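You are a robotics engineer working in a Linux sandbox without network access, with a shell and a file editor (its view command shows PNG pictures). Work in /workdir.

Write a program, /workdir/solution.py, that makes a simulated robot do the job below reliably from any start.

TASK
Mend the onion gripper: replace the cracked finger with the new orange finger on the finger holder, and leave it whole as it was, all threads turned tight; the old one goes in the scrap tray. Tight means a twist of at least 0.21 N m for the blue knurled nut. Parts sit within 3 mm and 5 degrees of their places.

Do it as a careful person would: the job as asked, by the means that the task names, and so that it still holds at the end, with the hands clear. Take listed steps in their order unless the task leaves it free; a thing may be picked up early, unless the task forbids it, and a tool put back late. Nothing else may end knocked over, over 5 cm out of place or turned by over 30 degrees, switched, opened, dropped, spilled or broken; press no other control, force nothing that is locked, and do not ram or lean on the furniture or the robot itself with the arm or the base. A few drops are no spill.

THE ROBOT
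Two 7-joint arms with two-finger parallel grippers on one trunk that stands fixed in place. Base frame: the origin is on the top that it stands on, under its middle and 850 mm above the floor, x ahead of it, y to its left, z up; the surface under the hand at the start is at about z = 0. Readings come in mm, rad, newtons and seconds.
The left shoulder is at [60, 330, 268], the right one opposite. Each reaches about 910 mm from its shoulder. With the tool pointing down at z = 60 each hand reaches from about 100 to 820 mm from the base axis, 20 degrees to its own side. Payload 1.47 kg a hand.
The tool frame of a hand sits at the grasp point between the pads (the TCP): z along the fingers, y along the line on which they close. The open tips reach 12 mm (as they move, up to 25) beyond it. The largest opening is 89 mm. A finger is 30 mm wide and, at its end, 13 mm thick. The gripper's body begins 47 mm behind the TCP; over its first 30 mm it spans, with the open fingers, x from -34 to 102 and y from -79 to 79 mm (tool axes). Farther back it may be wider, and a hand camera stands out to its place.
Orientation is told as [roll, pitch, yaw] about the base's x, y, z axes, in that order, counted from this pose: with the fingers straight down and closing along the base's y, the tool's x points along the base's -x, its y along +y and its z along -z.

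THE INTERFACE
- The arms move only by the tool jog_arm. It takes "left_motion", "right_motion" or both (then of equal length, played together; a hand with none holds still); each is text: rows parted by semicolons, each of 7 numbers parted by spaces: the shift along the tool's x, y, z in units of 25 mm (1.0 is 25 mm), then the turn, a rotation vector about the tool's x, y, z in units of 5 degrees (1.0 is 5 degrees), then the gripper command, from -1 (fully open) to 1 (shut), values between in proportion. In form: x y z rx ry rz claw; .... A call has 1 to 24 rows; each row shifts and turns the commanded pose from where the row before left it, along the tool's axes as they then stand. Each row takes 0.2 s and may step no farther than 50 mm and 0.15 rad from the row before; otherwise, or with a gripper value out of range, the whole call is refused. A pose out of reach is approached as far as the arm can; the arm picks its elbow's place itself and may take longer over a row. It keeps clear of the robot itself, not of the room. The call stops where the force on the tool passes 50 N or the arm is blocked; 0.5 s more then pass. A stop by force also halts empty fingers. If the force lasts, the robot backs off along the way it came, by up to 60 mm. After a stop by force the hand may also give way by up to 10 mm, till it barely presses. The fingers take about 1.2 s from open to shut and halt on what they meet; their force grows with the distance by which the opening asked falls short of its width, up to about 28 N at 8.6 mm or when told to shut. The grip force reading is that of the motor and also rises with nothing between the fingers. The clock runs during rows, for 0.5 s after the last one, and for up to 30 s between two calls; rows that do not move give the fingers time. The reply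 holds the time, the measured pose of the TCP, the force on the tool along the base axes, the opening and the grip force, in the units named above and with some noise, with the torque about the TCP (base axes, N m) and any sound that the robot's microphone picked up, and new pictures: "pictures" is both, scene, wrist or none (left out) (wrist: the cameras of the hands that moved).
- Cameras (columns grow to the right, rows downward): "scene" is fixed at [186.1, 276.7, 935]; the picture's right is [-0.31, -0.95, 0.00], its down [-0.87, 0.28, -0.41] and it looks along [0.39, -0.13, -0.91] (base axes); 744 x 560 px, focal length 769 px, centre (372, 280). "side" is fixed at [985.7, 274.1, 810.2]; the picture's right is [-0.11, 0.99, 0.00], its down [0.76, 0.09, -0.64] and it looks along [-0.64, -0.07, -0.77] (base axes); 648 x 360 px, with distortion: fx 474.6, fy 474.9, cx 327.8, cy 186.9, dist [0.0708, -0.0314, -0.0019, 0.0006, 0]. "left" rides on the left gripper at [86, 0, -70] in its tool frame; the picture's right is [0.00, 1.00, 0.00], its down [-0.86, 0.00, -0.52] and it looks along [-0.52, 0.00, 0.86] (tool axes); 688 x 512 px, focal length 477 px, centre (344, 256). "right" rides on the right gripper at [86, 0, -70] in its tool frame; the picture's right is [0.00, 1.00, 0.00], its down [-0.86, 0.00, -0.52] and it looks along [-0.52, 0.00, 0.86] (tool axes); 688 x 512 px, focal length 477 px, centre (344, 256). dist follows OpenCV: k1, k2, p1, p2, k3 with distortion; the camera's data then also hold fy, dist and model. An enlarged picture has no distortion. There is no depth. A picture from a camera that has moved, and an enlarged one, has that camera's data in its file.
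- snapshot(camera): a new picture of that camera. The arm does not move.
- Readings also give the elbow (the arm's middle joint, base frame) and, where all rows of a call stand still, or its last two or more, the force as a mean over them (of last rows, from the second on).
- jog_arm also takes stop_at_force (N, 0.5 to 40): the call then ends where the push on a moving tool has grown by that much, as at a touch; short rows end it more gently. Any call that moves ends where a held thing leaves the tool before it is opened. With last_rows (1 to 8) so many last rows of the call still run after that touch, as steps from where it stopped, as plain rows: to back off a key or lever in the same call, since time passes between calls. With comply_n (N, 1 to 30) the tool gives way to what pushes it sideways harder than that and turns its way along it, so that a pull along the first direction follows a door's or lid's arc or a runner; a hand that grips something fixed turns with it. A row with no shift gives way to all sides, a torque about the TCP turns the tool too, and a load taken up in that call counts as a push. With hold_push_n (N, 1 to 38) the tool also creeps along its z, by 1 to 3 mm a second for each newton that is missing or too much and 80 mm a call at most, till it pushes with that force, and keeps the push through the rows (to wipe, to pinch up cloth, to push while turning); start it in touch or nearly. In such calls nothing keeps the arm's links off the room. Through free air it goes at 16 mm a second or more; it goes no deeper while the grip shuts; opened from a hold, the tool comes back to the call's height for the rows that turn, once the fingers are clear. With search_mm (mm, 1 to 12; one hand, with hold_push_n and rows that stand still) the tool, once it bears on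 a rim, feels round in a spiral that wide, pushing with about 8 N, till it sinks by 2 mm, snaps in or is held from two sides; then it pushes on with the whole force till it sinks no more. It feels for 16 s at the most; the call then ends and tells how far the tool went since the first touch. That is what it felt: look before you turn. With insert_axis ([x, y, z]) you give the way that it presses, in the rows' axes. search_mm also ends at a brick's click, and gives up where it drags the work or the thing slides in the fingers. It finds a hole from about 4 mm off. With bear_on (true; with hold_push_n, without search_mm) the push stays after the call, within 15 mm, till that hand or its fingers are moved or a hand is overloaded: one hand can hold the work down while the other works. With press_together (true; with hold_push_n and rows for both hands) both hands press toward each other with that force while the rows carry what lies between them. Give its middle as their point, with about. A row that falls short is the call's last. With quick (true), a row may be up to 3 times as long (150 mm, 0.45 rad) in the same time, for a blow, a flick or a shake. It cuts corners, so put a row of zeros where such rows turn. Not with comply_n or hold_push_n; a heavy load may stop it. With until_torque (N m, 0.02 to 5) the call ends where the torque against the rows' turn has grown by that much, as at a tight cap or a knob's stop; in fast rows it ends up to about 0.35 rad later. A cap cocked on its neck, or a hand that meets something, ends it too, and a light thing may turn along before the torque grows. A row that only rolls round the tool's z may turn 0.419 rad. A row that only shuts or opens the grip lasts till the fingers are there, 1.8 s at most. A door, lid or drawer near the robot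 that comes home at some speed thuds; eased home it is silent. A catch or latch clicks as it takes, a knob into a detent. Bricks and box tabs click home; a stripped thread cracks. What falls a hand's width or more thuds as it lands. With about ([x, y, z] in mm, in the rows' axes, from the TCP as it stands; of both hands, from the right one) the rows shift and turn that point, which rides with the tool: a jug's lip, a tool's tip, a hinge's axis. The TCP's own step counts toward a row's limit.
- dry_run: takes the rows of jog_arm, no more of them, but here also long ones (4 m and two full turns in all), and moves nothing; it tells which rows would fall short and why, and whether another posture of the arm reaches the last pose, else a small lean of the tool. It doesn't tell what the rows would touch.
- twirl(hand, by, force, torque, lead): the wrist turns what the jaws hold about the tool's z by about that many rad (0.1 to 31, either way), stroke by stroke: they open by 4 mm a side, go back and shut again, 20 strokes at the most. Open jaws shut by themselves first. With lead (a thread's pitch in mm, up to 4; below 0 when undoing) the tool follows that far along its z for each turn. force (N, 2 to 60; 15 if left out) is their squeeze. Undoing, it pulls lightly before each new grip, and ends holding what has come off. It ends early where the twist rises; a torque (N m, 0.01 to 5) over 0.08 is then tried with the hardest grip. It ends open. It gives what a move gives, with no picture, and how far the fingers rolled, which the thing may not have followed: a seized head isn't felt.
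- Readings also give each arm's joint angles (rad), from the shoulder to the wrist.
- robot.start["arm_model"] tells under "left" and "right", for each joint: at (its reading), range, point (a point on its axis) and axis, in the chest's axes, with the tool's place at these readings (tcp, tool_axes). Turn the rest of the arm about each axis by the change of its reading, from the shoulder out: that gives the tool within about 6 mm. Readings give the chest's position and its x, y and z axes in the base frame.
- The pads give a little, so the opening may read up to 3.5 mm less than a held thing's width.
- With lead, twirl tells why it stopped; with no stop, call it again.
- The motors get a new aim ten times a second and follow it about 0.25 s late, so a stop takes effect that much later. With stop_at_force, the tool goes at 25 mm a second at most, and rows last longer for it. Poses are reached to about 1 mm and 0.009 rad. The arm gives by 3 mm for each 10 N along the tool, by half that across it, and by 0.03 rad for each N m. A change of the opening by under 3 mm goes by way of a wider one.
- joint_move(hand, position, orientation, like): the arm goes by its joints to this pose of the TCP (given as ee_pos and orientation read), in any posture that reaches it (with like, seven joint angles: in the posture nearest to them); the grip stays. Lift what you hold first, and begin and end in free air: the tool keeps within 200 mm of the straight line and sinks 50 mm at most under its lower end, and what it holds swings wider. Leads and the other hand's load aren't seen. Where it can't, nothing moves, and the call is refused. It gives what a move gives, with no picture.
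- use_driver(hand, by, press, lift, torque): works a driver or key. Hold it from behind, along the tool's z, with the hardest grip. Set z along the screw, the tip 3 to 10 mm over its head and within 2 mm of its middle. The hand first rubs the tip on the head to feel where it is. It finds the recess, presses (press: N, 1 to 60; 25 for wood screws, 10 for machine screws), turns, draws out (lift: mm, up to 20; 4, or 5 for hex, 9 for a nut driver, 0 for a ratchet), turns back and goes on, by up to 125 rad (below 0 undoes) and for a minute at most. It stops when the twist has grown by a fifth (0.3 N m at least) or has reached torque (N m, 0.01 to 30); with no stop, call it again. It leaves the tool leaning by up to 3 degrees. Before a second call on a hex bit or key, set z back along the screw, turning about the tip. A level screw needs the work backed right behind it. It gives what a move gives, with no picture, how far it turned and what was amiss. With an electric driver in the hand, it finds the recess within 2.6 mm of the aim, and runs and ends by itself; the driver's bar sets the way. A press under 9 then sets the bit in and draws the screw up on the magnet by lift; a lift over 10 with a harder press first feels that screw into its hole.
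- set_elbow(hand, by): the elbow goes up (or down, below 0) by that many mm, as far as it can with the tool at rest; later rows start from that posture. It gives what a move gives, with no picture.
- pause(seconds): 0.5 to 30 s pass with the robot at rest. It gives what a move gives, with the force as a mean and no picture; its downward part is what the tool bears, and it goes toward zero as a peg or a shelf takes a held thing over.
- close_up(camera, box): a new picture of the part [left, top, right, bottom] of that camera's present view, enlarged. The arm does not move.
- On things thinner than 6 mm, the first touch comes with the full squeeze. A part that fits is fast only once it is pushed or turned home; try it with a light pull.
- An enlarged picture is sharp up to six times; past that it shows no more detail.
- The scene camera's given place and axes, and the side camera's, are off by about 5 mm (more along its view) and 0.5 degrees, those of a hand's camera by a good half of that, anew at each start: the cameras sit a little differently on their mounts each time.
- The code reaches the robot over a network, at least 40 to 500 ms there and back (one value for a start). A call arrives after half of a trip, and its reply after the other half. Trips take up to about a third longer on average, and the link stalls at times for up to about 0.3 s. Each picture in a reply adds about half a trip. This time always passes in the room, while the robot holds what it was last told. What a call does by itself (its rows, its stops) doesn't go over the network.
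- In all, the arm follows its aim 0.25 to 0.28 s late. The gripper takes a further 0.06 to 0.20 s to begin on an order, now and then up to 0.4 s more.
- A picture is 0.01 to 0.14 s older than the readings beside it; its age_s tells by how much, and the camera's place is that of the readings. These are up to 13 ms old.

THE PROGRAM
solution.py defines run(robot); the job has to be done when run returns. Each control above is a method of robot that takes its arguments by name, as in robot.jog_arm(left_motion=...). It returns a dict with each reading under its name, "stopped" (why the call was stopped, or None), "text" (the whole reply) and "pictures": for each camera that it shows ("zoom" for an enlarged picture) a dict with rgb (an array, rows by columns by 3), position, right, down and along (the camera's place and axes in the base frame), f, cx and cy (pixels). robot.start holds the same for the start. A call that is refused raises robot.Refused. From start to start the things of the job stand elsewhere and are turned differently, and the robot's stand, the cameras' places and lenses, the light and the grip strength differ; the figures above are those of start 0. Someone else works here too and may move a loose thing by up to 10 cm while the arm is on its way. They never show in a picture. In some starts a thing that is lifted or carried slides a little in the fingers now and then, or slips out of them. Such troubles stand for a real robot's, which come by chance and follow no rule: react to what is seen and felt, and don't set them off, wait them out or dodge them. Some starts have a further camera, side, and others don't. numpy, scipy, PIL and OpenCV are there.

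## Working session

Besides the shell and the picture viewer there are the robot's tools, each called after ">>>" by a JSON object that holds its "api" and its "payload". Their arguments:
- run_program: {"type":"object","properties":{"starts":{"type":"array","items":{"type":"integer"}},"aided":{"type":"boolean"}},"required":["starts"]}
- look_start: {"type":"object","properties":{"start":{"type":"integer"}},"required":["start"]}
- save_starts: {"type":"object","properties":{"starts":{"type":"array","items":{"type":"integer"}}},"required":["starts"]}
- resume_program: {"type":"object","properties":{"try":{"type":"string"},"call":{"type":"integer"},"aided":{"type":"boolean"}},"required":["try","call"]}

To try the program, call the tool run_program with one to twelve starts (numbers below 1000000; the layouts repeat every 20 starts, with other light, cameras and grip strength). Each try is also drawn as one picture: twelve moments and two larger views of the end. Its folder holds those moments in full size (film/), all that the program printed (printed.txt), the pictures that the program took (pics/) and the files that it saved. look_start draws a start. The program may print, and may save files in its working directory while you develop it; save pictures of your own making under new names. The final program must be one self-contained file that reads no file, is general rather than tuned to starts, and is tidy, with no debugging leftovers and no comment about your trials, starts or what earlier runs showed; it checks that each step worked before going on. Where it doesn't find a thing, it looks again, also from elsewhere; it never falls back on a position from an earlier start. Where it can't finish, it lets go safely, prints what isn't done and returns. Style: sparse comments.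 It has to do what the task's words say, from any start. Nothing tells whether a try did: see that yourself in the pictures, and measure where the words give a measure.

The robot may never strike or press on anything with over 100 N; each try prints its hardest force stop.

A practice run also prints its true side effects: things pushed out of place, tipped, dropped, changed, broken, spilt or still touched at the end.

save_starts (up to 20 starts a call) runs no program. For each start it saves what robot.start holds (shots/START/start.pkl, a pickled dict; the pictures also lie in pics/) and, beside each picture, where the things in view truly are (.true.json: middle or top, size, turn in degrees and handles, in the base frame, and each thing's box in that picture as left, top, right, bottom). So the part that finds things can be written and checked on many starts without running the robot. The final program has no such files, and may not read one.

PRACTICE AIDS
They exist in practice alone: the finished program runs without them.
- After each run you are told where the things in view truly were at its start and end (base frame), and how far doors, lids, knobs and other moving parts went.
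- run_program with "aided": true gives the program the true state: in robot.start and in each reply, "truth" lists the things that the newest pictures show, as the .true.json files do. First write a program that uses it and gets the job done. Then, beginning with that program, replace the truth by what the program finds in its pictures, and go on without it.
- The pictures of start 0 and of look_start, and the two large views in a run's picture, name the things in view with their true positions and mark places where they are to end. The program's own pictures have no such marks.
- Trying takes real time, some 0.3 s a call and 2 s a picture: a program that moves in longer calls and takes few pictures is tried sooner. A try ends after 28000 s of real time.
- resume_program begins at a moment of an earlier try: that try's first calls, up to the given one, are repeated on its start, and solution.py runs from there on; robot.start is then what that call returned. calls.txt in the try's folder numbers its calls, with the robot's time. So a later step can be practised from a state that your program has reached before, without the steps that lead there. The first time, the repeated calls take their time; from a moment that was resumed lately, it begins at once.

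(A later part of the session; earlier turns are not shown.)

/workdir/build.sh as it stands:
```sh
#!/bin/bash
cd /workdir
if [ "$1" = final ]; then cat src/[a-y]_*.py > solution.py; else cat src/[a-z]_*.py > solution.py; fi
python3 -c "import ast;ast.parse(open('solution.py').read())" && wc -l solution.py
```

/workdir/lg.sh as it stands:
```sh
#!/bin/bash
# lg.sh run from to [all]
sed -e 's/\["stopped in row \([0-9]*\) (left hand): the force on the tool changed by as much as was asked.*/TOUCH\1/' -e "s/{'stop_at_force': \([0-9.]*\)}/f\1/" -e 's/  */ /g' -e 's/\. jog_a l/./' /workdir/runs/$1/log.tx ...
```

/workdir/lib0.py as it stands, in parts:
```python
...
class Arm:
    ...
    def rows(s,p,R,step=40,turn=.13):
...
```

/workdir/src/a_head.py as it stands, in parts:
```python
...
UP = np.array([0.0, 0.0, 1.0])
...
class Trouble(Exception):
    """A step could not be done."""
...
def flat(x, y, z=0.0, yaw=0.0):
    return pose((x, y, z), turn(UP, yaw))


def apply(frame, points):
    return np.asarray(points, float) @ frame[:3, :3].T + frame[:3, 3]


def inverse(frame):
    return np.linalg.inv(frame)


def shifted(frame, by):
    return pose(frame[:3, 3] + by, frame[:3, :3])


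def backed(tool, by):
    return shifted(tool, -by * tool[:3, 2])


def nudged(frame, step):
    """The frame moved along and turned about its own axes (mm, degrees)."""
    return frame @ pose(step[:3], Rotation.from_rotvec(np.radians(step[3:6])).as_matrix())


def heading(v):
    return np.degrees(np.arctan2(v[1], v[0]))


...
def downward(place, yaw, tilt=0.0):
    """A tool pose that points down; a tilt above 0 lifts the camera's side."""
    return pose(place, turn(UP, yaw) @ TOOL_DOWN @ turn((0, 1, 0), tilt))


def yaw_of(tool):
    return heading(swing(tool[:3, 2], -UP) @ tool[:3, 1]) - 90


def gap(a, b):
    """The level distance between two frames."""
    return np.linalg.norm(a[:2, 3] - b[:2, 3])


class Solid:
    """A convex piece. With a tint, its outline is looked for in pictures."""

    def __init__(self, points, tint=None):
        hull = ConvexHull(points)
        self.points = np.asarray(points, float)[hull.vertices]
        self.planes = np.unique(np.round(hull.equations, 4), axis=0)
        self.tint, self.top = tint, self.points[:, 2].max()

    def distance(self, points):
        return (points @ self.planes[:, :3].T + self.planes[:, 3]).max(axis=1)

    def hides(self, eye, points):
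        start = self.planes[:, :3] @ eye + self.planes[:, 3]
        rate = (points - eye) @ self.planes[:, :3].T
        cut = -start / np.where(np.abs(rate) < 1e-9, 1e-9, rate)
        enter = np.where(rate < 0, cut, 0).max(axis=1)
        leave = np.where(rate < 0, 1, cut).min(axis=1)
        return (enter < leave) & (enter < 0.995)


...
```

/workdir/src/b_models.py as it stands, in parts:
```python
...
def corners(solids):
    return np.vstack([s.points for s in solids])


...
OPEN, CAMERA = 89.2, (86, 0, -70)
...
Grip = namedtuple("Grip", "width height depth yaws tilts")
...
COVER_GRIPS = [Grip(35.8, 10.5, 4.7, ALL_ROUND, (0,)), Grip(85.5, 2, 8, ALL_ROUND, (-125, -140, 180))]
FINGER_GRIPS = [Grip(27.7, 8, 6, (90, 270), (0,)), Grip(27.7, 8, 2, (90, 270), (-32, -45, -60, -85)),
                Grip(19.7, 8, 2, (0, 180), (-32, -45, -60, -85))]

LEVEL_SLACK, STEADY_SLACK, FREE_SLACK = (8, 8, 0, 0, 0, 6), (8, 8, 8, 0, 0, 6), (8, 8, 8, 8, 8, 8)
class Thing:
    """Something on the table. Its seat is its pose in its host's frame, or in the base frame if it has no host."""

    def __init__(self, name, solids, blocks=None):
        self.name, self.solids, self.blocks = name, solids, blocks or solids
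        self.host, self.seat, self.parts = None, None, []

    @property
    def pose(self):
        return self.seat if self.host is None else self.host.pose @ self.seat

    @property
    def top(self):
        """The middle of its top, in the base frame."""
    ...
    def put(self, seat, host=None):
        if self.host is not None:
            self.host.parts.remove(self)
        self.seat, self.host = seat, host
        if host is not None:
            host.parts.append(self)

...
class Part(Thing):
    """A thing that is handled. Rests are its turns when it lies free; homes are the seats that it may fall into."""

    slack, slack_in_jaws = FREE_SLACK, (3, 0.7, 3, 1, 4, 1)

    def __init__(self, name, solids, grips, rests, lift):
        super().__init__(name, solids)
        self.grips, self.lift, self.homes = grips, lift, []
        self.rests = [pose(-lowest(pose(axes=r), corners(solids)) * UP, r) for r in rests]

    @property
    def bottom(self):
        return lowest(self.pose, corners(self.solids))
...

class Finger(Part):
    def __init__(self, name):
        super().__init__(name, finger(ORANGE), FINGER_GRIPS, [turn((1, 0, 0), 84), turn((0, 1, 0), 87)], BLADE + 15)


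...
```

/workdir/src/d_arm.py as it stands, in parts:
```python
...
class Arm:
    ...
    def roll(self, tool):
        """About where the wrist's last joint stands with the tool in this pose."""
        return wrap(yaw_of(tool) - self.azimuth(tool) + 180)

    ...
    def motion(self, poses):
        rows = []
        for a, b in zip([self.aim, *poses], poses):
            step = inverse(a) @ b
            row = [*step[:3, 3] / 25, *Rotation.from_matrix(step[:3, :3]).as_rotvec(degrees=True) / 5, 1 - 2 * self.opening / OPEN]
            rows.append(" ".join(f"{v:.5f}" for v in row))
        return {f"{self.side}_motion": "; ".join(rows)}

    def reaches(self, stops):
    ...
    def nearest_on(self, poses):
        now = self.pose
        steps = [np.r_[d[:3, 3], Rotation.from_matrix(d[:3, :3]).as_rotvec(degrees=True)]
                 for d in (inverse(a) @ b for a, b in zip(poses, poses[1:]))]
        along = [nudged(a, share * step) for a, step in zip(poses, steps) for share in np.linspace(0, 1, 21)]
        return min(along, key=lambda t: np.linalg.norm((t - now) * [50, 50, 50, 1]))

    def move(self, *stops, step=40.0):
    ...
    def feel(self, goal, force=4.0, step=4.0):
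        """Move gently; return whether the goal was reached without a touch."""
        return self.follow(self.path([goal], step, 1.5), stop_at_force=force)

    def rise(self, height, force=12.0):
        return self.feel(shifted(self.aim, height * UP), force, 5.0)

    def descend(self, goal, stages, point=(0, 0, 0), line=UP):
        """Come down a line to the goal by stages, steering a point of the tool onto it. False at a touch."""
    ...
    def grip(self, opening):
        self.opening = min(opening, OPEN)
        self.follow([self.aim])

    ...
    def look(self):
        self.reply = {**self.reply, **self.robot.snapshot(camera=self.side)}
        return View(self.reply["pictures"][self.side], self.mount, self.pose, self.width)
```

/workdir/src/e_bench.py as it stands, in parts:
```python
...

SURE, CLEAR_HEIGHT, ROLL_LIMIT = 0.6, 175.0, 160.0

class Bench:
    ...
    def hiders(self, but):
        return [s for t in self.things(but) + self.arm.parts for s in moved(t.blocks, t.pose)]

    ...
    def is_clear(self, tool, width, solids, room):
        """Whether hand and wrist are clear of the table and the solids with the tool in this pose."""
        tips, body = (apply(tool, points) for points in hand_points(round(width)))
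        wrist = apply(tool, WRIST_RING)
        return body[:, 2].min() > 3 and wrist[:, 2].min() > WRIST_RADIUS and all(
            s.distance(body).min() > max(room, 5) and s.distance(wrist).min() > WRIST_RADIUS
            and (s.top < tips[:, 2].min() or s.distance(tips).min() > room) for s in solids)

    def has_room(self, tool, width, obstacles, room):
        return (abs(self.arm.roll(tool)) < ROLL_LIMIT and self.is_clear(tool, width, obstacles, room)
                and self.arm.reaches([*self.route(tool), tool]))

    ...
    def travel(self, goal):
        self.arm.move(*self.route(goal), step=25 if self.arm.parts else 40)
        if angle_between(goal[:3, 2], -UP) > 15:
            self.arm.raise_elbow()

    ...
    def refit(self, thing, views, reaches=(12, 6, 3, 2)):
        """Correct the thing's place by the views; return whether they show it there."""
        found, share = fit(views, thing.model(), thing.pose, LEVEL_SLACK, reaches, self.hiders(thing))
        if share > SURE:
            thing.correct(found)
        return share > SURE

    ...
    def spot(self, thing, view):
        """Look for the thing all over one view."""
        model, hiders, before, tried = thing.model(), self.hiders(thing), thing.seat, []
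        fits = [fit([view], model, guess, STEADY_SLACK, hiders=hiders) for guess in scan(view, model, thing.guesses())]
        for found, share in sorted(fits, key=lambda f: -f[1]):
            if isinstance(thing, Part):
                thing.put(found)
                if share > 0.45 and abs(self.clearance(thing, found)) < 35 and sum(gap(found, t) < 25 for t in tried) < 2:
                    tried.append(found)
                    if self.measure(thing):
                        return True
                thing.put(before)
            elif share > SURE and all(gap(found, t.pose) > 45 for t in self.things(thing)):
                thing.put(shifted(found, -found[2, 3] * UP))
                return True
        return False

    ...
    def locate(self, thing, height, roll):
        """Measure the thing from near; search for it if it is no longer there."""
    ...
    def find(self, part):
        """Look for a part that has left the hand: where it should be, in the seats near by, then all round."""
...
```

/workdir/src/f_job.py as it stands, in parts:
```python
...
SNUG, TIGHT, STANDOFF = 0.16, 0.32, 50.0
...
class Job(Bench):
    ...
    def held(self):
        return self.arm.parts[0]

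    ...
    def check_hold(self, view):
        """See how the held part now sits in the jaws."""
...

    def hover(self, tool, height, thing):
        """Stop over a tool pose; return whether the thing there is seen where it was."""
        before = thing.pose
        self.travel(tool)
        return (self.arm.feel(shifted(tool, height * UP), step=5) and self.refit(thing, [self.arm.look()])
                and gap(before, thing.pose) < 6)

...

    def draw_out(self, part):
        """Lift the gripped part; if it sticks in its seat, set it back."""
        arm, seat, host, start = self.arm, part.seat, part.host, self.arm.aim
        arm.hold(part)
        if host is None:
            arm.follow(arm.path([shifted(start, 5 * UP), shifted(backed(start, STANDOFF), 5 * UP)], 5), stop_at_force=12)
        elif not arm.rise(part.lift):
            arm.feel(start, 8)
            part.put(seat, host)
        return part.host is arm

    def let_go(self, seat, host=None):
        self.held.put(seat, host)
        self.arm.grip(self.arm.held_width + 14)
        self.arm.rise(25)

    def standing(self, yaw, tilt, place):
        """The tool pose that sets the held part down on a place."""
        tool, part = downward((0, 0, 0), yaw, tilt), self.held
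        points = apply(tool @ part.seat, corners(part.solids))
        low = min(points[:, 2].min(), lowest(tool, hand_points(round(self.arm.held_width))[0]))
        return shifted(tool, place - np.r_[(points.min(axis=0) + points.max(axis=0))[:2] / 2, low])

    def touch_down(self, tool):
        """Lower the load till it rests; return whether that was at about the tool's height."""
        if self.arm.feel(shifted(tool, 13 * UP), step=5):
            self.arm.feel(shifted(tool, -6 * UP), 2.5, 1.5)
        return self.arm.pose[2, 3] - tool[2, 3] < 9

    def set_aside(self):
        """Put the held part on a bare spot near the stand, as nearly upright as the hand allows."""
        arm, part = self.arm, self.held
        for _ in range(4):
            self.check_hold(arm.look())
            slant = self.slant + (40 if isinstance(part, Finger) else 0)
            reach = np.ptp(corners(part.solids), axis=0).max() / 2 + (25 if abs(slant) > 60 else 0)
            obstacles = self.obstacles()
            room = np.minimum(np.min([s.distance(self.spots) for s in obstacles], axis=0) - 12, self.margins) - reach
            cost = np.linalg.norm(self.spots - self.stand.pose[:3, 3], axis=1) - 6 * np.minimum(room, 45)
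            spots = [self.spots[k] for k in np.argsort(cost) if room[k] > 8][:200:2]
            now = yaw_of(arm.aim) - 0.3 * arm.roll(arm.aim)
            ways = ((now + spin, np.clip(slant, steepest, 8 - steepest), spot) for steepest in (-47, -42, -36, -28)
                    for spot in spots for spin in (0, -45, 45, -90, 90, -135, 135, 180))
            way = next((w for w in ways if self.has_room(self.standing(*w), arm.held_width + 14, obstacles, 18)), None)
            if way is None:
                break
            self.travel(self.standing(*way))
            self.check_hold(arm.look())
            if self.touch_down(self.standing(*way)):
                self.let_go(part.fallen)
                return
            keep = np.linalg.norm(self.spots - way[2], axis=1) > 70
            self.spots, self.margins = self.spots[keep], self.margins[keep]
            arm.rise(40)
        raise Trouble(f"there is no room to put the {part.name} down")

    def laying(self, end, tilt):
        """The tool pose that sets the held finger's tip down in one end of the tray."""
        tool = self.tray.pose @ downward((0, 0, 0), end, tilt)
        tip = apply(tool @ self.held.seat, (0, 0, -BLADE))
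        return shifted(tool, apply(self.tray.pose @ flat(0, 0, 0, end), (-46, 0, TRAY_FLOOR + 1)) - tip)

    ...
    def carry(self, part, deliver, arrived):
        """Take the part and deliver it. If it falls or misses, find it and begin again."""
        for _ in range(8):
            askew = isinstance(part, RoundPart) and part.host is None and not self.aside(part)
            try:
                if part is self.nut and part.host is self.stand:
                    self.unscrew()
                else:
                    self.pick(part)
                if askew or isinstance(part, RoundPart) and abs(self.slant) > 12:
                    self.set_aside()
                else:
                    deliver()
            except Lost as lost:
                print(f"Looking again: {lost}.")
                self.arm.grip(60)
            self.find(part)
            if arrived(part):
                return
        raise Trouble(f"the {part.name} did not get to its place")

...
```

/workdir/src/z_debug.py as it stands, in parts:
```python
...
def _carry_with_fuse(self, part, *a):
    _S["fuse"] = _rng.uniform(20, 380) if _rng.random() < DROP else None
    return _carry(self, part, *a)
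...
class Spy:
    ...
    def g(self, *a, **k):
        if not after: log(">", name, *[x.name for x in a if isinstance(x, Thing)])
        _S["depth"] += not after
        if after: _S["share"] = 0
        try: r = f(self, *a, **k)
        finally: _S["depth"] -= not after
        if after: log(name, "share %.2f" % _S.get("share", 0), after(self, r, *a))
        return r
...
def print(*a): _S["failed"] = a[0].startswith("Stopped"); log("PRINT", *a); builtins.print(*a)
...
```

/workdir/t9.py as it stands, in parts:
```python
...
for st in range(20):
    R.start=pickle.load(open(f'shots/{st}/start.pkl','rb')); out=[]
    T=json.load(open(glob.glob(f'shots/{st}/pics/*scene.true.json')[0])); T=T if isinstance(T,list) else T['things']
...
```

```bash
cd /workdir && python3 - <<'E'
def sub(f,a,b,n=1):
    s=open(f).read(); assert s.count(a)==n,(f,a,s.count(a)); open(f,'w').write(s.replace(a,b))
A,B,C,D,E_,F=['src/'+x for x in ('a_head.py','b_models.py','c_vision.py','d_arm.py','e_bench.py','f_job.py')]
sub(A,'''class Solid:''','''def difference(a, b):
    """The step, as nudged takes it, that leads from frame a to frame b."""
    step = inverse(a) @ b
    return np.r_[step[:3, 3], Rotation.from_matrix(step[:3, :3]).as_rotvec(degrees=True)]


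class Solid:''')
sub(B,'''FINGER_GRIPS = [Grip(27.7, 8, 6, (90, 270), (0,)), Grip(27.7, 8, 2, (90, 270), (-32, -45, -60, -85)),
                Grip(19.7, 8, 2, (0, 180), (-32, -45, -60, -85))]''',
'''FINGER_GRIPS = [Grip(27.7, 8, 6, (90, 270), (0,)), Grip(27.7, 8, 2, (90, 270), (-32, -45, -58, -84, 84)),
                Grip(19.7, 8, 2, (0, 180), (-32, -45, -58, -84, 84)),
                *(Grip(19.7, height, 8, (90, 270), (-85, 85, -115, 120, 138)) for height in (-30, -55))]''')
sub(B,'''    slack, slack_in_jaws = FREE_SLACK, (3, 0.7, 3, 1, 4, 1)
''','''    slack, slack_in_jaws, handy_slants = FREE_SLACK, (3, 0.7, 3, 1, 4, 1), (-12, 12)
''')
sub(B,'''class Finger(Part):
''','''class Finger(Part):
    handy_slants = (-65, 12)

''')
sub(D,'''        rows = []
        for a, b in zip([self.aim, *poses], poses):
            step = inverse(a) @ b
            row = [*step[:3, 3] / 25, *Rotation.from_matrix(step[:3, :3]).as_rotvec(degrees=True) / 5, 1 - 2 * self.opening / OPEN]
            rows.append(" ".join(f"{v:.5f}" for v in row))
        return {f"{self.side}_motion": "; ".join(rows)}
''','''        rows = [[*difference(a, b) / np.repeat((25, 5), 3), 1 - 2 * self.opening / OPEN]
                for a, b in zip([self.aim, *poses], poses)]
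        return {f"{self.side}_motion": "; ".join(" ".join(f"{v:.5f}" for v in row) for row in rows)}
''')
sub(D,'''        now = self.pose
        steps = [np.r_[d[:3, 3], Rotation.from_matrix(d[:3, :3]).as_rotvec(degrees=True)]
                 for d in (inverse(a) @ b for a, b in zip(poses, poses[1:]))]
        along = [nudged(a, share * step) for a, step in zip(poses, steps) for share in np.linspace(0, 1, 21)]
        return min(along, key=lambda t: np.linalg.norm((t - now) * [50, 50, 50, 1]))
''','''        along = [nudged(a, share * difference(a, b)) for a, b in zip(poses, poses[1:]) for share in np.linspace(0, 1, 21)]
        return min(along, key=lambda t: np.linalg.norm(difference(t, self.pose)))
''')
sub(E_,'''    def has_room(self, tool, width, obstacles, room):
        return (abs(self.arm.roll(tool)) < ROLL_LIMIT and''','''    def has_room(self, tool, width, obstacles, room, roll_limit=160):
        return (abs(self.arm.roll(tool)) < roll_limit and''')
sub(E_,'SURE, CLEAR_HEIGHT, ROLL_LIMIT = 0.6, 175.0, 160.0','SURE, CLEAR_HEIGHT = 0.6, 175.0')
sub(E_,'step=25 if self.arm.parts else 40','step=10 if self.arm.parts else 40')
sub(E_,'guess, STEADY_SLACK, hiders','guess, thing.slack, hiders')
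sub(E_,'if share > 0.45 and abs','if share > 0.55 and abs')
sub(B,'''or in the base frame if it has no host."""

''','''or in the base frame if it has no host."""

    slack = STEADY_SLACK

''')
s=open(F).read(); i=s.index('    def hover('); j=s.index('    def draw_out(')
s=s[:i]+'''    def approach(self, tool):
        self.travel(tool)
        return self.arm.feel(tool, step=5)

    def unmoved(self, thing):
        before = thing.pose
        return self.refit(thing, [self.arm.look()]) and gap(before, thing.pose) < 6

    def hover(self, tool, height, thing):
        """Stop over a tool pose; return whether the thing there is seen where it was."""
        return self.approach(shifted(tool, height * UP)) and self.unmoved(thing)

    def choose_grasp(self, part, failed):
        """A grasp to which the hand can come from above and then along its fingers, unlike those that failed."""
        grasps = sorted(part.grasps(), key=lambda g: sum(np.linalg.norm(difference(g[0], f)) < 40 for f in failed))
        solids, obstacles = self.hiders(part.host or part), self.obstacles(part.host or part)
        for room, margin, roll_limit in ((4, 14, 160), (0.5, 8, 180)):
            for tool, width in grasps:
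                opening = min(width + margin, OPEN)
                if (all(self.is_clear(backed(tool, by), opening, solids, room) for by in (0, STANDOFF / 2))
                        and self.has_room(backed(tool, STANDOFF), opening, obstacles, room, roll_limit)):
                    return tool, width, opening
        raise Trouble(f"there is no room to take the {part.name}")

    def pick(self, part):
        """Take a part and lift it clear."""
        arm, failed = self.arm, []
        for attempt in range(6):
            if part.host is not None:
                self.locate(part.host, 110, arm.roll(self.choose_grasp(part, failed)[0]))
            elif attempt:
                self.find(part)
            tool, width, opening = self.choose_grasp(part, failed)
            grasp = inverse(part.pose) @ tool
            arm.grip(opening)
            if self.approach(backed(tool, STANDOFF)):
                if not self.unmoved(part.host or part) and attempt % 2 == 0:
                    continue
                if arm.descend(part.pose @ grasp, (20, 5, 0), line=-tool[:3, 2]):
                    arm.grip(0)
                    if abs(arm.width - width) < 2.5 and self.draw_out(part):
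                        return
                    arm.grip(opening)
                arm.feel(backed(arm.aim, STANDOFF), 12, 5)
            failed.append(tool)
        raise Trouble(f"the {part.name} could not be taken")

'''+s[j:]
i=s.index('    def set_aside('); j=s.index('    def laying(')
s=s[:i]+'''    def placings(self):
        """Yaws, tilts and bare spots for setting the held part down: a finger flat, else as upright as can be."""
        arm, part, obstacles = self.arm, self.held, self.obstacles()
        reach = np.ptp(corners(part.solids), axis=0).max() / 2 + (25 if abs(self.slant) > 60 else 0)
        room = np.minimum(np.min([s.distance(self.spots) for s in obstacles], axis=0) - 12, self.margins) - reach
        cost = np.linalg.norm(self.spots - self.stand.pose[:3, 3], axis=1) - 6 * np.minimum(room, 45)
        spots = [self.spots[k] for k in np.argsort(cost) if room[k] > -15][:200:2]
        for steepest in (-47, -42, -36, -28):
            for spot in spots:
                tilt, yaw = self.slant, yaw_of(arm.aim) - 0.3 * arm.roll(arm.aim)
                if isinstance(part, Finger):
                    tilt = min(tilt + 84, tilt - 84, key=abs)
                    head = (downward(spot, 0, tilt) @ part.seat)[:3, 2]
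                    yaw = heading(spot - self.stand.pose[:3, 3]) - heading(head)
                for spin in (0, -45, 45, -90, 90, -135, 135, 180):
                    way = yaw + spin, np.clip(tilt, steepest, 8 - steepest), spot
                    if self.has_room(self.standing(*way), arm.held_width + 14, obstacles, 18):
                        yield way

    def set_aside(self):
        for _ in range(4):
            self.check_hold(self.arm.look())
            way = next(self.placings(), None)
            if way is None:
                break
            self.travel(self.standing(*way))
            self.check_hold(self.arm.look())
            if self.touch_down(self.standing(*way)):
                self.let_go(self.held.pose)
                return
            keep = np.linalg.norm(self.spots - way[2], axis=1) > 70
            self.spots, self.margins = self.spots[keep], self.margins[keep]
            self.arm.rise(40)
        raise Trouble(f"there is no room to put the {self.held.name} down")

'''+s[j:]
open(F,'w').write(s)
sub(F,'if askew or isinstance(part, RoundPart) and abs(self.slant) > 12:','if askew or not part.handy_slants[0] < self.slant < part.handy_slants[1]:')
sub('src/z_debug.py','_rng.uniform(20, 380)','_rng.uniform(15, 230)')
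E
./build.sh; cat > t13.py <<'E'
exec(open('dev.py').read())
import time
def mk(st,stand,holder,tray):
    class RR(R):
        start=pickle.load(open(f'shots/{st}/start.pkl','rb'))
        @staticmethod
        def dry_run(**k): return {"text":""}
    b=Job(RR); b.stand.put(flat(*stand)); b.holder.put(flat(*holder)); b.tray.put(flat(*tray)); return b
def show(b,p):
    try:
        t,w,o=b.choose_grasp(p,[]); seat=inverse(t)@p.pose
        print('world tilt %.0f slant %.0f w %.0f open %.0f roll %.0f'%(np.degrees(np.arcsin(t[2,0])),np.degrees(np.arctan2(seat[0,2],-seat[2,2])),w,o,b.arm.roll(t)),apply(inverse(p.pose),t[:3,3]))
    except Trouble as e: print(e)
b=mk(1,(459,315,0,82),(475,81,0,59),(589,128,0,89)); b.nut.put(flat(590,274)); b.cover.put(flat(448,-66)); f=b.fingers[0]; f.put(flat(601.1,244.6,0,77)@f.rests[0]); show(b,f)
b=mk(6,(478,367,0,80),(503,141,0,103),(597,-16,0,72)); b.nut.put(flat(640,374)); b.cover.put(flat(613,265)); f=b.fingers[0]; f.put(flat(571.8,410.8,0,-66)@f.rests[0]); show(b,f)
b=mk(14,(224,526,0,106),(285,275,0,114),(383,272,0,86)); b.nut.put(flat(370,527)); b.cover.put(flat(389,446)); b.fingers[0].put(flat(383,272)); f=b.new; f.put(flat(267.1,495,14,-163)@f.rests[0]); print(apply(inverse(b.stand.pose)@f.pose,[[0,0,0],[0,0,-80]])); show(b,f)
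E
python3 t13.py
```

```text
1360 solution.py
world tilt 52 slant -32 w 28 open 36 roll 176 [ 0.   16.7  27.94]
world tilt -1 slant -85 w 20 open 34 roll 14 [ -0.    20.71 -28.13]
[[ -41.68  -32.89   23.85]
 [-121.23  -34.27   15.49]]
there is no room to take the new finger
```

```bash
cd /workdir && sed -i 's/for height in (-30, -55))/for height in (-30, -64))/' src/b_models.py && python3 t13.py && sed -i 's/^DROP = .*/DROP = 0.25/' src/z_debug.py && ./build.sh; ./lg.sh 016_start0 102 135 150 | grep -v " \. "; ./lg.sh 016_start0 182 260 150 | grep -v " \. " | head -40
```

```text
world tilt 52 slant -32 w 28 open 36 roll 176 [ 0.   16.7  27.94]
world tilt -1 slant -85 w 20 open 34 roll 14 [ -0.    20.71 -28.13]
[[ -41.68  -32.89   23.85]
 [-121.23  -34.27   15.49]]
world tilt 36 slant 120 w 20 open 34 roll 85 [ -0.    29.18 -71.12]
1360 solution.py
 187.1 #102 FORCED DROP of nut
 193.3 #103 PRINT Looking again: the nut slipped out of the jaws.
 195.1 #104 > find nut
 200.8 #108 measure share 0.99 True nut [629.2 236.9 0.0 y-21 l0.0] err [ 0.2 -0.1 0. ] true yaw 21.0 tilt 0
 200.8 #108 > carry cover
 200.8 #108 > pick cover
 200.8 #109 > locate onion gripper
 207.8 #111 refit share 0.85 True onion gripper [542.1 382.4 0.0 y71 l0.0] err [-0.7 0.9 -0.5] true yaw 161.0 tilt 0
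 212.1 #116 refit share 0.82 True onion gripper [542.0 382.2 0.0 y71 l0.0] err [-0.8 0.7 -0.5] true yaw 161.0 tilt 0
 222.4 #121 > set_aside
 222.4 #122 check_hold share 0.91 held [0.1 -0.3 -30.2 y-180 l0.3] cover [542.0 381.9 169.0 y71 l0.1] err [-0. -0.1 0.5] true yaw 161.0 tilt 0
 226.0 #125 check_hold share 0.90 held [2.0 0.3 -29.5 y-180 l1.8] cover [542.4 214.0 175.8 y6 l1.2] err [-1.8 -0.1 0.3] true yaw 97.0 tilt 0
 226.0 #126 FORCED DROP of cover
 229.7 #127 PRINT Looking again: the cover slipped out of the jaws.
 231.7 #128 > find cover
 236.9 #132 measure share 1.00 True cover [545.9 208.8 1.0 y6 l1.4] err [-0.3 0.9 0.5] true yaw 96.0 tilt 0
 236.9 #132 > find_cracked
 236.9 #132 > locate onion gripper
 241.3 #134 refit share 0.89 True onion gripper [542.3 382.6 0.0 y71 l0.0] err [-0.4 1. -0.5] true yaw 161.0 tilt 0
 241.3 #134 > locate onion gripper
 323.5 #182 FORCED DROP of new finger
 329.2 #183 PRINT Looking again: the new finger slipped out of the jaws.
 331.0 #184 > find new finger
 343.6 #189 measure share 0.00 False new finger [532.2 362.6 9.9 y149 l84.0] err [-15.1 -14.7 -69.5] true yaw 161.0 tilt 0
 343.6 #189 > search new finger
 377.1 #196 measure share 0.88 True new finger [389.0 330.1 10.0 y165 l84.2] err [-0.1 0.3 -0.2] true yaw -15.0 tilt 84
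 377.1 #196 spot share 0.88 True new finger [389.0 330.1 10.0 y165 l84.2] err [-0.1 0.3 -0.2] true yaw -15.0 tilt 84
 377.1 #196 > pick new finger
 391.4 #203 refit share 1.00 True new finger [388.9 329.9 10.0 y165 l84.2] err [-0.3 0.1 -0.2] true yaw -15.0 tilt 84
 402.0 #208 > fit_in
 402.0 #208 > line_up
 402.0 #209 check_hold share 0.86 held [-6.1 0.7 -28.4 y90 l62.0] new finger [393.1 349.7 58.4 y165 l86.1] err [ 0. 0.8 -0.8] true yaw -15.0 tilt 84
 402.0 #210 > locate onion gripper
 410.4 #213 refit share 0.95 True onion gripper [542.2 382.6 0.0 y71 l0.0] err [-0.5 1.1 -0.5] true yaw 161.0 tilt 0
 417.7 #217 refit share 0.80 True onion gripper [542.2 383.0 0.0 y71 l0.0] err [-0.5 1.4 -0.5] true yaw 161.0 tilt 0
 417.7 #218 check_hold share 0.59 held [-6.2 -0.5 -28.0 y90 l62.1] new finger [552.2 415.1 202.1 y-19 l0.3] err [-0.6 0.1 0.1] true yaw 162.0 tilt 2
 417.7 #218 refit share 0.79 True onion gripper [542.3 383.0 0.0 y71 l0.0] err [-0.4 1.5 -0.5] true yaw 161.0 tilt 0
 435.3 #226 > find new finger
 442.3 #230 refit share 0.94 True onion gripper [542.0 382.6 0.0 y71 l0.0] err [-0.6 0.1 -0.5] true yaw 161.0 tilt 0
 442.3 #230 measure share 0.98 True new finger [553.0 414.8 107.8 y-19 l0.5] err [ 0.1 0. -0.2] true yaw 161.0 tilt 0
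 442.3 #230 > carry cover
 442.3 #230 > pick cover
 454.4 #235 refit share 0.98 True cover [545.7 208.6 1.0 y6 l1.4] err [-0.5 0.6 0.5] true yaw 96.0 tilt 0
 465.4 #240 > fit_in
 465.4 #240 > line_up
 465.4 #241 check_hold share 0.92 held [1.7 0.2 -30.8 y180 l0.6] cover [543.2 208.8 55.0 y6 l1.2] err [-1.9 -0.3 -0.5] true yaw 96.0 tilt 0
 465.4 #242 > locate onion gripper
 469.8 #244 refit share 0.87 True onion gripper [542.2 382.9 0.0 y71 l0.0] err [-0.5 0.4 -0.5] true yaw 161.0 tilt 0
 473.4 #247 refit share 0.94 True onion gripper [542.3 382.4 0.0 y71 l0.0] err [-0.4 -0.1 -0.5] true yaw 161.0 tilt 0
 473.4 #248 check_hold share 0.90 held [0.4 0.1 -30.4 y180 l1.5] cover [543.0 383.8 168.9 y71 l1.2] err [ 0. -0.1 0.4] true yaw 161.0 tilt 1
 473.4 #248 refit share 0.98 True onion gripper [542.2 382.5 0.0 y71 l0.0] err [-0.4 -0.1 -0.5] true yaw 161.0 tilt 0
 491.4 #257 > find cover
```

>>> {"api": "run_program", "payload": {"starts": [7,8,9,10,11,12,13,15], "aided": true}}

```text
start 7: the program ran to its end; ended at 939 s after 526 calls; force stops 0; side effects: none; picture: runs/017_start7/film.png
truly, at the start (base frame, mm): onion gripper middle [514.0, 364.0, 77.0], turned 164.0 degrees; orange finger middle [510.0, 348.0, 76.0], turned 164.0 degrees; orange finger middle [552.0, 371.0, 76.0], turned -106.0 degrees; orange finger middle [486.0, 390.0, 76.0], turned -106.0 degrees; orange finger middle [511.0, 122.0, 62.0], turned 130.0 degrees; round cover middle [519.0, 381.0, 132.0], turned 164.0 degrees; blue knurled nut middle [519.0, 381.0, 149.0], turned 164.0 degrees; cracked finger middle [528.0, 413.0, 76.0], turned 164.0 degrees; grip scrap top [615.0, 29.0, 4.0], turned 97.0 degrees; onion middle [266.0, 496.0, 36.0], turned 0.0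 degrees; onion middle [258.0, 417.0, 31.0], turned 0.0 degrees; onion middle [124.0, 510.0, 33.0], turned 0.0 degrees; onion middle [250.0, 20.0, 31.0], turned 0.0 degrees; finger holder middle [511.0, 122.0, 47.0], turned 130.0 degrees
truly, at the end (base frame, mm): onion gripper middle [510.0, 363.0, 77.0], turned 169.0 degrees; orange finger middle [507.0, 348.0, 76.0], turned 169.0 degrees; orange finger middle [546.0, 374.0, 76.0], turned -101.0 degrees; orange finger middle [480.0, 387.0, 76.0], turned -101.0 degrees; orange finger middle [520.0, 414.0, 76.0], turned 169.0 degrees; round cover middle [513.0, 380.0, 132.0], turned 160.0 degrees; blue knurled nut middle [513.0, 380.0, 149.0], turned -173.0 degrees; cracked finger middle [616.0, 37.0, 11.0], turned 7.0 degrees; grip scrap top [615.0, 29.0, 4.0], turned 97.0 degrees; onion middle [258.0, 417.0, 31.0], turned 0.0 degrees; onion middle [266.0, 496.0, 36.0], turned 0.0 degrees; finger holder middle [511.0, 122.0, 47.0], turned 130.0 degrees; onion middle [240.0, -310.0, 36.0], turned 0.0 degrees; onion middle [124.0, 510.0, 33.0], turned 0.0 degrees
Looking again: the cover slipped out of the jaws.
Looking again: the nut slipped out of the jaws.
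Looking again: the nut could not be gripped.
The onion gripper is mended.

start 8: the program ran to its end; ended at 384 s after 187 calls; force stops 0; side effects: none; picture: runs/017_start8/film.png
truly, at the start (base frame, mm): onion gripper middle [557.0, 364.0, 77.0], turned 162.0 degrees; orange finger middle [552.0, 348.0, 76.0], turned 162.0 degrees; orange finger middle [595.0, 370.0, 76.0], turned -108.0 degrees; orange finger middle [531.0, 392.0, 76.0], turned -108.0 degrees; orange finger middle [575.0, 233.0, 62.0], turned 92.0 degrees; round cover middle [563.0, 381.0, 132.0], turned 162.0 degrees; blue knurled nut middle [563.0, 381.0, 149.0], turned 162.0 degrees; cracked finger middle [574.0, 413.0, 76.0], turned 162.0 degrees; grip scrap top [599.0, 104.0, 4.0], turned 64.0 degrees; onion middle [258.0, 417.0, 31.0], turned 0.0 degrees; onion middle [250.0, 20.0, 31.0], turned 0.0 degrees; onion middle [266.0, 496.0, 36.0], turned 0.0 degrees; onion middle [124.0, 510.0, 33.0], turned 0.0 degrees
truly, at the end (base frame, mm): onion gripper middle [557.0, 365.0, 77.0], turned 162.0 degrees; orange finger middle [552.0, 349.0, 76.0], turned 162.0 degrees; orange finger middle [595.0, 371.0, 76.0], turned -108.0 degrees; orange finger middle [575.0, 233.0, 62.0], turned 92.0 degrees; round cover middle [562.0, 382.0, 133.0], turned 162.0 degrees; blue knurled nut middle [462.0, 222.0, 8.0], turned 136.0 degrees; grip scrap top [599.0, 104.0, 4.0], turned 64.0 degrees; onion middle [258.0, 417.0, 31.0], turned 0.0 degrees; onion middle [266.0, 496.0, 36.0], turned 0.0 degrees; onion middle [124.0, 510.0, 33.0], turned 0.0 degrees; onion middle [250.0, 20.0, 31.0], turned 0.0 degrees; finger holder middle [575.0, 233.0, 47.0], turned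 92.0 degrees; onion middle [240.0, -310.0, 36.0], turned 0.0 degrees; scrap tray middle [599.0, 104.0, 13.0], turned 64.0 degrees
Looking again: the nut slipped out of the jaws.

           ~~~~~~~~~^^^^^^^^^^^^^
  File "solution.py", line 1327, in g
    try: r = f(self, *a, **k)
             ~^^^^^^^^^^^^^^^
  File "solution.py", line 814, in spot
    fits = [fit([view], model, guess, thing.slack, hiders=hiders) for guess in scan(view, model, thing.guesses())]
                                                                               ~~~~^^^^^^^^^^^^^^^^^^^^^^^^^^^^^^
  File "solution.py", line 517, in scan
    best.append((score[k] / len(pick), places[k], shifted(frame, places[k] - centre)))
                 ~~~~~^^^
TypeError: 'int' object is not subscriptable

start 9: the program ran to its end; ended at 457 s after 261 calls; force stops 0; side effects: none; picture: runs/017_start9/film.png
truly, at the start (base frame, mm): onion gripper middle [509.0, 353.0, 77.0], turned 166.0 degrees; orange finger middle [505.0, 337.0, 76.0], turned 166.0 degrees; orange finger middle [546.0, 362.0, 76.0], turned -104.0 degrees; orange finger middle [480.0, 378.0, 76.0], turned -104.0 degrees; orange finger middle [502.0, 181.0, 62.0], turned 98.0 degrees; round cover middle [513.0, 370.0, 132.0], turned 166.0 degrees; blue knurled nut middle [513.0, 370.0, 149.0], turned 166.0 degrees; cracked finger middle [521.0, 403.0, 76.0], turned 166.0 degrees; grip scrap top [644.0, 66.0, 4.0], turned 93.0 degrees; onion middle [258.0, 417.0, 31.0], turned 0.0 degrees; onion middle [266.0, 496.0, 36.0], turned 0.0 degrees; onion middle [124.0, 510.0, 33.0], turned 0.0 degrees; onion middle [250.0, 20.0, 31.0], turned 0.0 degrees; finger holder middle [502.0, 181.0, 47.0], turned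 98.0 degrees
truly, at the end (base frame, mm): onion gripper middle [508.0, 354.0, 77.0], turned 167.0 degrees; orange finger middle [504.0, 338.0, 76.0], turned 167.0 degrees; orange finger middle [545.0, 363.0, 76.0], turned -103.0 degrees; orange finger middle [520.0, 405.0, 76.0], turned 166.0 degrees; round cover middle [512.0, 371.0, 133.0], turned 168.0 degrees; blue knurled nut middle [582.0, 341.0, 16.0], turned 152.0 degrees; cracked finger middle [645.0, 71.0, 11.0], turned 3.0 degrees; grip scrap top [644.0, 66.0, 4.0], turned 93.0 degrees; finger holder middle [502.0, 181.0, 47.0], turned 98.0 degrees; onion middle [240.0, -310.0, 36.0], turned 0.0 degrees; scrap tray middle [644.0, 66.0, 13.0], turned 93.0 degrees
Looking again: the nut slipped out of the jaws.
Stopped: there is no room to take the nut. Not done: screw the nut on, tighten the nut.

start 10: the program ran to its end; ended at 423 s after 290 calls; force stops 0; side effects: none; picture: runs/017_start10/film.png
truly, at the start (base frame, mm): onion gripper middle [595.0, 353.0, 77.0], turned 175.0 degrees; orange finger middle [593.0, 336.0, 76.0], turned 175.0 degrees; orange finger middle [630.0, 367.0, 76.0], turned -95.0 degrees; orange finger middle [562.0, 373.0, 76.0], turned -95.0 degrees; orange finger middle [465.0, 262.0, 62.0], turned 100.0 degrees; round cover middle [596.0, 371.0, 132.0], turned 174.0 degrees; blue knurled nut middle [596.0, 370.0, 149.0], turned 175.0 degrees; cracked finger middle [599.0, 404.0, 76.0], turned 175.0 degrees; grip scrap top [538.0, 34.0, 4.0], turned 128.0 degrees; onion middle [266.0, 496.0, 36.0], turned 0.0 degrees; onion middle [258.0, 417.0, 31.0], turned 0.0 degrees; onion middle [250.0, 20.0, 31.0], turned 0.0 degrees;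 onion middle [124.0, 510.0, 33.0], turned 0.0 degrees; finger holder middle [465.0, 262.0, 47.0], turned 100.0 degrees
truly, at the end (base frame, mm): onion gripper middle [595.0, 353.0, 77.0], turned 175.0 degrees; orange finger middle [593.0, 336.0, 76.0], turned 175.0 degrees; orange finger middle [630.0, 367.0, 76.0], turned -95.0 degrees; orange finger middle [562.0, 373.0, 76.0], turned -95.0 degrees; orange finger middle [465.0, 262.0, 62.0], turned 100.0 degrees; round cover middle [614.0, 272.0, 42.0], turned 178.0 degrees; blue knurled nut middle [465.0, 372.0, 8.0], turned -71.0 degrees; cracked finger middle [599.0, 404.0, 76.0], turned 175.0 degrees; grip scrap top [538.0, 34.0, 4.0], turned 128.0 degrees; onion middle [240.0, -310.0, 36.0], turned 0.0 degrees; blemished onion middle [80.0, -139.0, 32.0], turned 0.0 degrees; onion middle [250.0, 20.0, 31.0], turned 0.0 degrees
Looking again: the cover slipped out of the jaws.
Stopped: there is no room to take the cover. Not done: take the cover off, find the cracked finger, scrap the cracked finger, fit the new finger, put the cover back, screw the nut on, tighten the nut.

start 11: the program ran to its end; ended at 948 s after 445 calls; force stops 0; side effects: none; picture: runs/017_start11/film.png
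truly, at the start (base frame, mm): onion gripper middle [513.0, 353.0, 77.0], turned 178.0 degrees; orange finger middle [512.0, 337.0, 76.0], turned 178.0 degrees; orange finger middle [547.0, 370.0, 76.0], turned -92.0 degrees; orange finger middle [479.0, 372.0, 76.0], turned -92.0 degrees; orange finger middle [488.0, 181.0, 62.0], turned 123.0 degrees; round cover middle [513.0, 371.0, 132.0], turned 178.0 degrees; blue knurled nut middle [513.0, 371.0, 149.0], turned 178.0 degrees; cracked finger middle [515.0, 405.0, 76.0], turned 178.0 degrees; grip scrap top [587.0, 22.0, 4.0], turned 106.0 degrees; onion middle [266.0, 496.0, 36.0], turned 0.0 degrees; finger holder middle [488.0, 181.0, 47.0], turned 123.0 degrees; onion middle [250.0, 20.0, 31.0], turned 0.0 degrees; onion middle [258.0, 417.0, 31.0], turned 0.0 degrees; scrap tray middle [587.0, 22.0, 13.0], turned 106.0 degrees; onion middle [124.0, 510.0, 33.0], turned 0.0 degrees
truly, at the end (base frame, mm): onion gripper middle [513.0, 354.0, 77.0], turned 179.0 degrees; orange finger middle [512.0, 337.0, 76.0], turned 179.0 degrees; orange finger middle [547.0, 370.0, 76.0], turned -91.0 degrees; orange finger middle [514.0, 406.0, 76.0], turned 178.0 degrees; round cover middle [513.0, 371.0, 132.0], turned -177.0 degrees; blue knurled nut middle [513.0, 371.0, 149.0], turned 150.0 degrees; cracked finger middle [588.0, 26.0, 11.0], turned 16.0 degrees; grip scrap top [587.0, 22.0, 4.0], turned 106.0 degrees; finger holder middle [488.0, 181.0, 47.0], turned 123.0 degrees; onion middle [258.0, 417.0, 31.0], turned 0.0 degrees; onion middle [240.0, -310.0, 36.0], turned 0.0 degrees; onion middle [266.0, 496.0, 36.0], turned 0.0 degrees; scrap tray middle [587.0, 22.0, 13.0], turned 106.0 degrees
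Looking again: the cover slipped out of the jaws.
Looking again: the cracked finger slipped out of the jaws.
The onion gripper is mended.

start 12: the program ran to its end; ended at 748 s after 450 calls; force stops 0; side effects: none; picture: runs/017_start12/film.png
truly, at the start (base frame, mm): onion gripper middle [568.0, 357.0, 77.0], turned 178.0 degrees; orange finger middle [567.0, 341.0, 76.0], turned 178.0 degrees; orange finger middle [602.0, 374.0, 76.0], turned -92.0 degrees; orange finger middle [534.0, 376.0, 76.0], turned -92.0 degrees; orange finger middle [499.0, 180.0, 62.0], turned 92.0 degrees; round cover middle [568.0, 375.0, 132.0], turned 177.0 degrees; blue knurled nut middle [568.0, 375.0, 149.0], turned 178.0 degrees; cracked finger middle [569.0, 408.0, 76.0], turned 178.0 degrees; grip scrap top [499.0, 53.0, 4.0], turned 99.0 degrees; onion middle [250.0, 20.0, 31.0], turned 0.0 degrees; scrap tray middle [499.0, 53.0, 13.0], turned 99.0 degrees; finger holder middle [499.0, 180.0, 47.0], turned 92.0 degrees; onion middle [258.0, 417.0, 31.0], turned 0.0 degrees; onion middle [266.0, 496.0, 36.0], turned 0.0 degrees; onion middle [124.0, 510.0, 33.0], turned 0.0 degrees
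truly, at the end (base frame, mm): onion gripper middle [566.0, 358.0, 77.0], turned 179.0 degrees; orange finger middle [566.0, 342.0, 76.0], turned 179.0 degrees; orange finger middle [601.0, 375.0, 76.0], turned -91.0 degrees; orange finger middle [533.0, 376.0, 76.0], turned -91.0 degrees; orange finger middle [567.0, 410.0, 76.0], turned 179.0 degrees; round cover middle [566.0, 375.0, 132.0], turned 178.0 degrees; blue knurled nut middle [567.0, 376.0, 149.0], turned 1.0 degrees; cracked finger middle [499.0, 51.0, 11.0], turned -171.0 degrees; grip scrap top [499.0, 53.0, 4.0], turned 99.0 degrees; finger holder middle [499.0, 180.0, 47.0], turned 92.0 degrees; onion middle [240.0, -310.0, 36.0], turned 0.0 degrees; scrap tray middle [499.0, 53.0, 13.0], turned 99.0 degrees; onion middle [258.0, 417.0, 31.0], turned 0.0 degrees; onion middle [266.0, 496.0, 36.0], turned 0.0 degrees
Looking again: the nut slipped out of the jaws.
The onion gripper is mended.

start 13: the program ran to its end; ended at 621 s after 369 calls; force stops 0; side effects: none; picture: runs/017_start13/film.png
truly, at the start (base frame, mm): onion gripper middle [553.0, 306.0, 77.0], turned -175.0 degrees; orange finger middle [554.0, 290.0, 76.0], turned -175.0 degrees; orange finger middle [585.0, 326.0, 76.0], turned -85.0 degrees; orange finger middle [518.0, 321.0, 76.0], turned -85.0 degrees; orange finger middle [477.0, 58.0, 62.0], turned 77.0 degrees; round cover middle [551.0, 323.0, 132.0], turned -175.0 degrees; blue knurled nut middle [552.0, 324.0, 149.0], turned -175.0 degrees; cracked finger middle [549.0, 357.0, 76.0], turned -175.0 degrees; grip scrap top [582.0, -14.0, 4.0], turned 82.0 degrees; onion middle [258.0, 367.0, 31.0], turned 0.0 degrees; onion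 middle [266.0, 446.0, 36.0], turned 0.0 degrees; finger holder middle [477.0, 58.0, 47.0], turned 77.0 degrees; scrap tray middle [582.0, -14.0, 13.0], turned 82.0 degrees; onion middle [250.0, -30.0, 31.0], turned 0.0 degrees; onion middle [124.0, 460.0, 33.0], turned 0.0 degrees
truly, at the end (base frame, mm): onion gripper middle [553.0, 306.0, 77.0], turned -175.0 degrees; orange finger middle [554.0, 290.0, 76.0], turned -175.0 degrees; orange finger middle [585.0, 326.0, 76.0], turned -85.0 degrees; orange finger middle [549.0, 358.0, 76.0], turned -176.0 degrees; round cover middle [552.0, 324.0, 132.0], turned -175.0 degrees; blue knurled nut middle [552.0, 324.0, 149.0], turned 94.0 degrees; cracked finger middle [583.0, -10.0, 11.0], turned -9.0 degrees; grip scrap top [582.0, -14.0, 4.0], turned 82.0 degrees; finger holder middle [477.0, 58.0, 47.0], turned 77.0 degrees; onion middle [240.0, -360.0, 36.0], turned 0.0 degrees; onion middle [258.0, 367.0, 31.0], turned 0.0 degrees; scrap tray middle [582.0, -14.0, 13.0], turned 82.0 degrees; onion middle [266.0, 446.0, 36.0], turned 0.0 degrees
Looking again: the cover slipped out of the jaws.
The onion gripper is mended.

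start 15: the program ran to its end; ended at 691 s after 387 calls; force stops 0; side effects: none; picture: runs/017_start15/film.png
truly, at the start (base frame, mm): onion gripper middle [558.0, 349.0, 77.0], turned -178.0 degrees; orange finger middle [559.0, 333.0, 76.0], turned -178.0 degrees; orange finger middle [592.0, 368.0, 76.0], turned -88.0 degrees; orange finger middle [524.0, 365.0, 76.0], turned -88.0 degrees; orange finger middle [436.0, 257.0, 62.0], turned 88.0 degrees; round cover middle [557.0, 367.0, 132.0], turned -178.0 degrees; blue knurled nut middle [558.0, 367.0, 149.0], turned -178.0 degrees; cracked finger middle [556.0, 400.0, 76.0], turned -178.0 degrees; grip scrap top [512.0, 110.0, 4.0], turned -6.0 degrees; onion middle [250.0, 20.0, 31.0], turned 0.0 degrees; scrap tray middle [512.0, 110.0, 13.0], turned -6.0 degrees; onion middle [266.0, 496.0, 36.0], turned 0.0 degrees; finger holder middle [436.0, 257.0, 47.0], turned 88.0 degrees; onion middle [258.0, 417.0, 31.0], turned 0.0 degrees; onion middle [124.0, 510.0, 33.0], turned 0.0 degrees
truly, at the end (base frame, mm): onion gripper middle [557.0, 350.0, 77.0], turned -177.0 degrees; orange finger middle [558.0, 333.0, 76.0], turned -177.0 degrees; orange finger middle [590.0, 369.0, 76.0], turned -87.0 degrees; orange finger middle [523.0, 365.0, 76.0], turned -87.0 degrees; orange finger middle [555.0, 402.0, 76.0], turned -177.0 degrees; round cover middle [556.0, 367.0, 132.0], turned -177.0 degrees; blue knurled nut middle [556.0, 367.0, 149.0], turned 83.0 degrees; cracked finger middle [513.0, 110.0, 11.0], turned 84.0 degrees; grip scrap top [512.0, 110.0, 4.0], turned -6.0 degrees; finger holder middle [436.0, 257.0, 47.0], turned 88.0 degrees; onion middle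 [258.0, 417.0, 31.0], turned 0.0 degrees; onion middle [266.0, 496.0, 36.0], turned 0.0 degrees; onion middle [240.0, -310.0, 36.0], turned 0.0 degrees; scrap tray middle [512.0, 110.0, 13.0], turned -6.0 degrees
Looking again: the nut slipped out of the jaws.
The onion gripper is mended.
```

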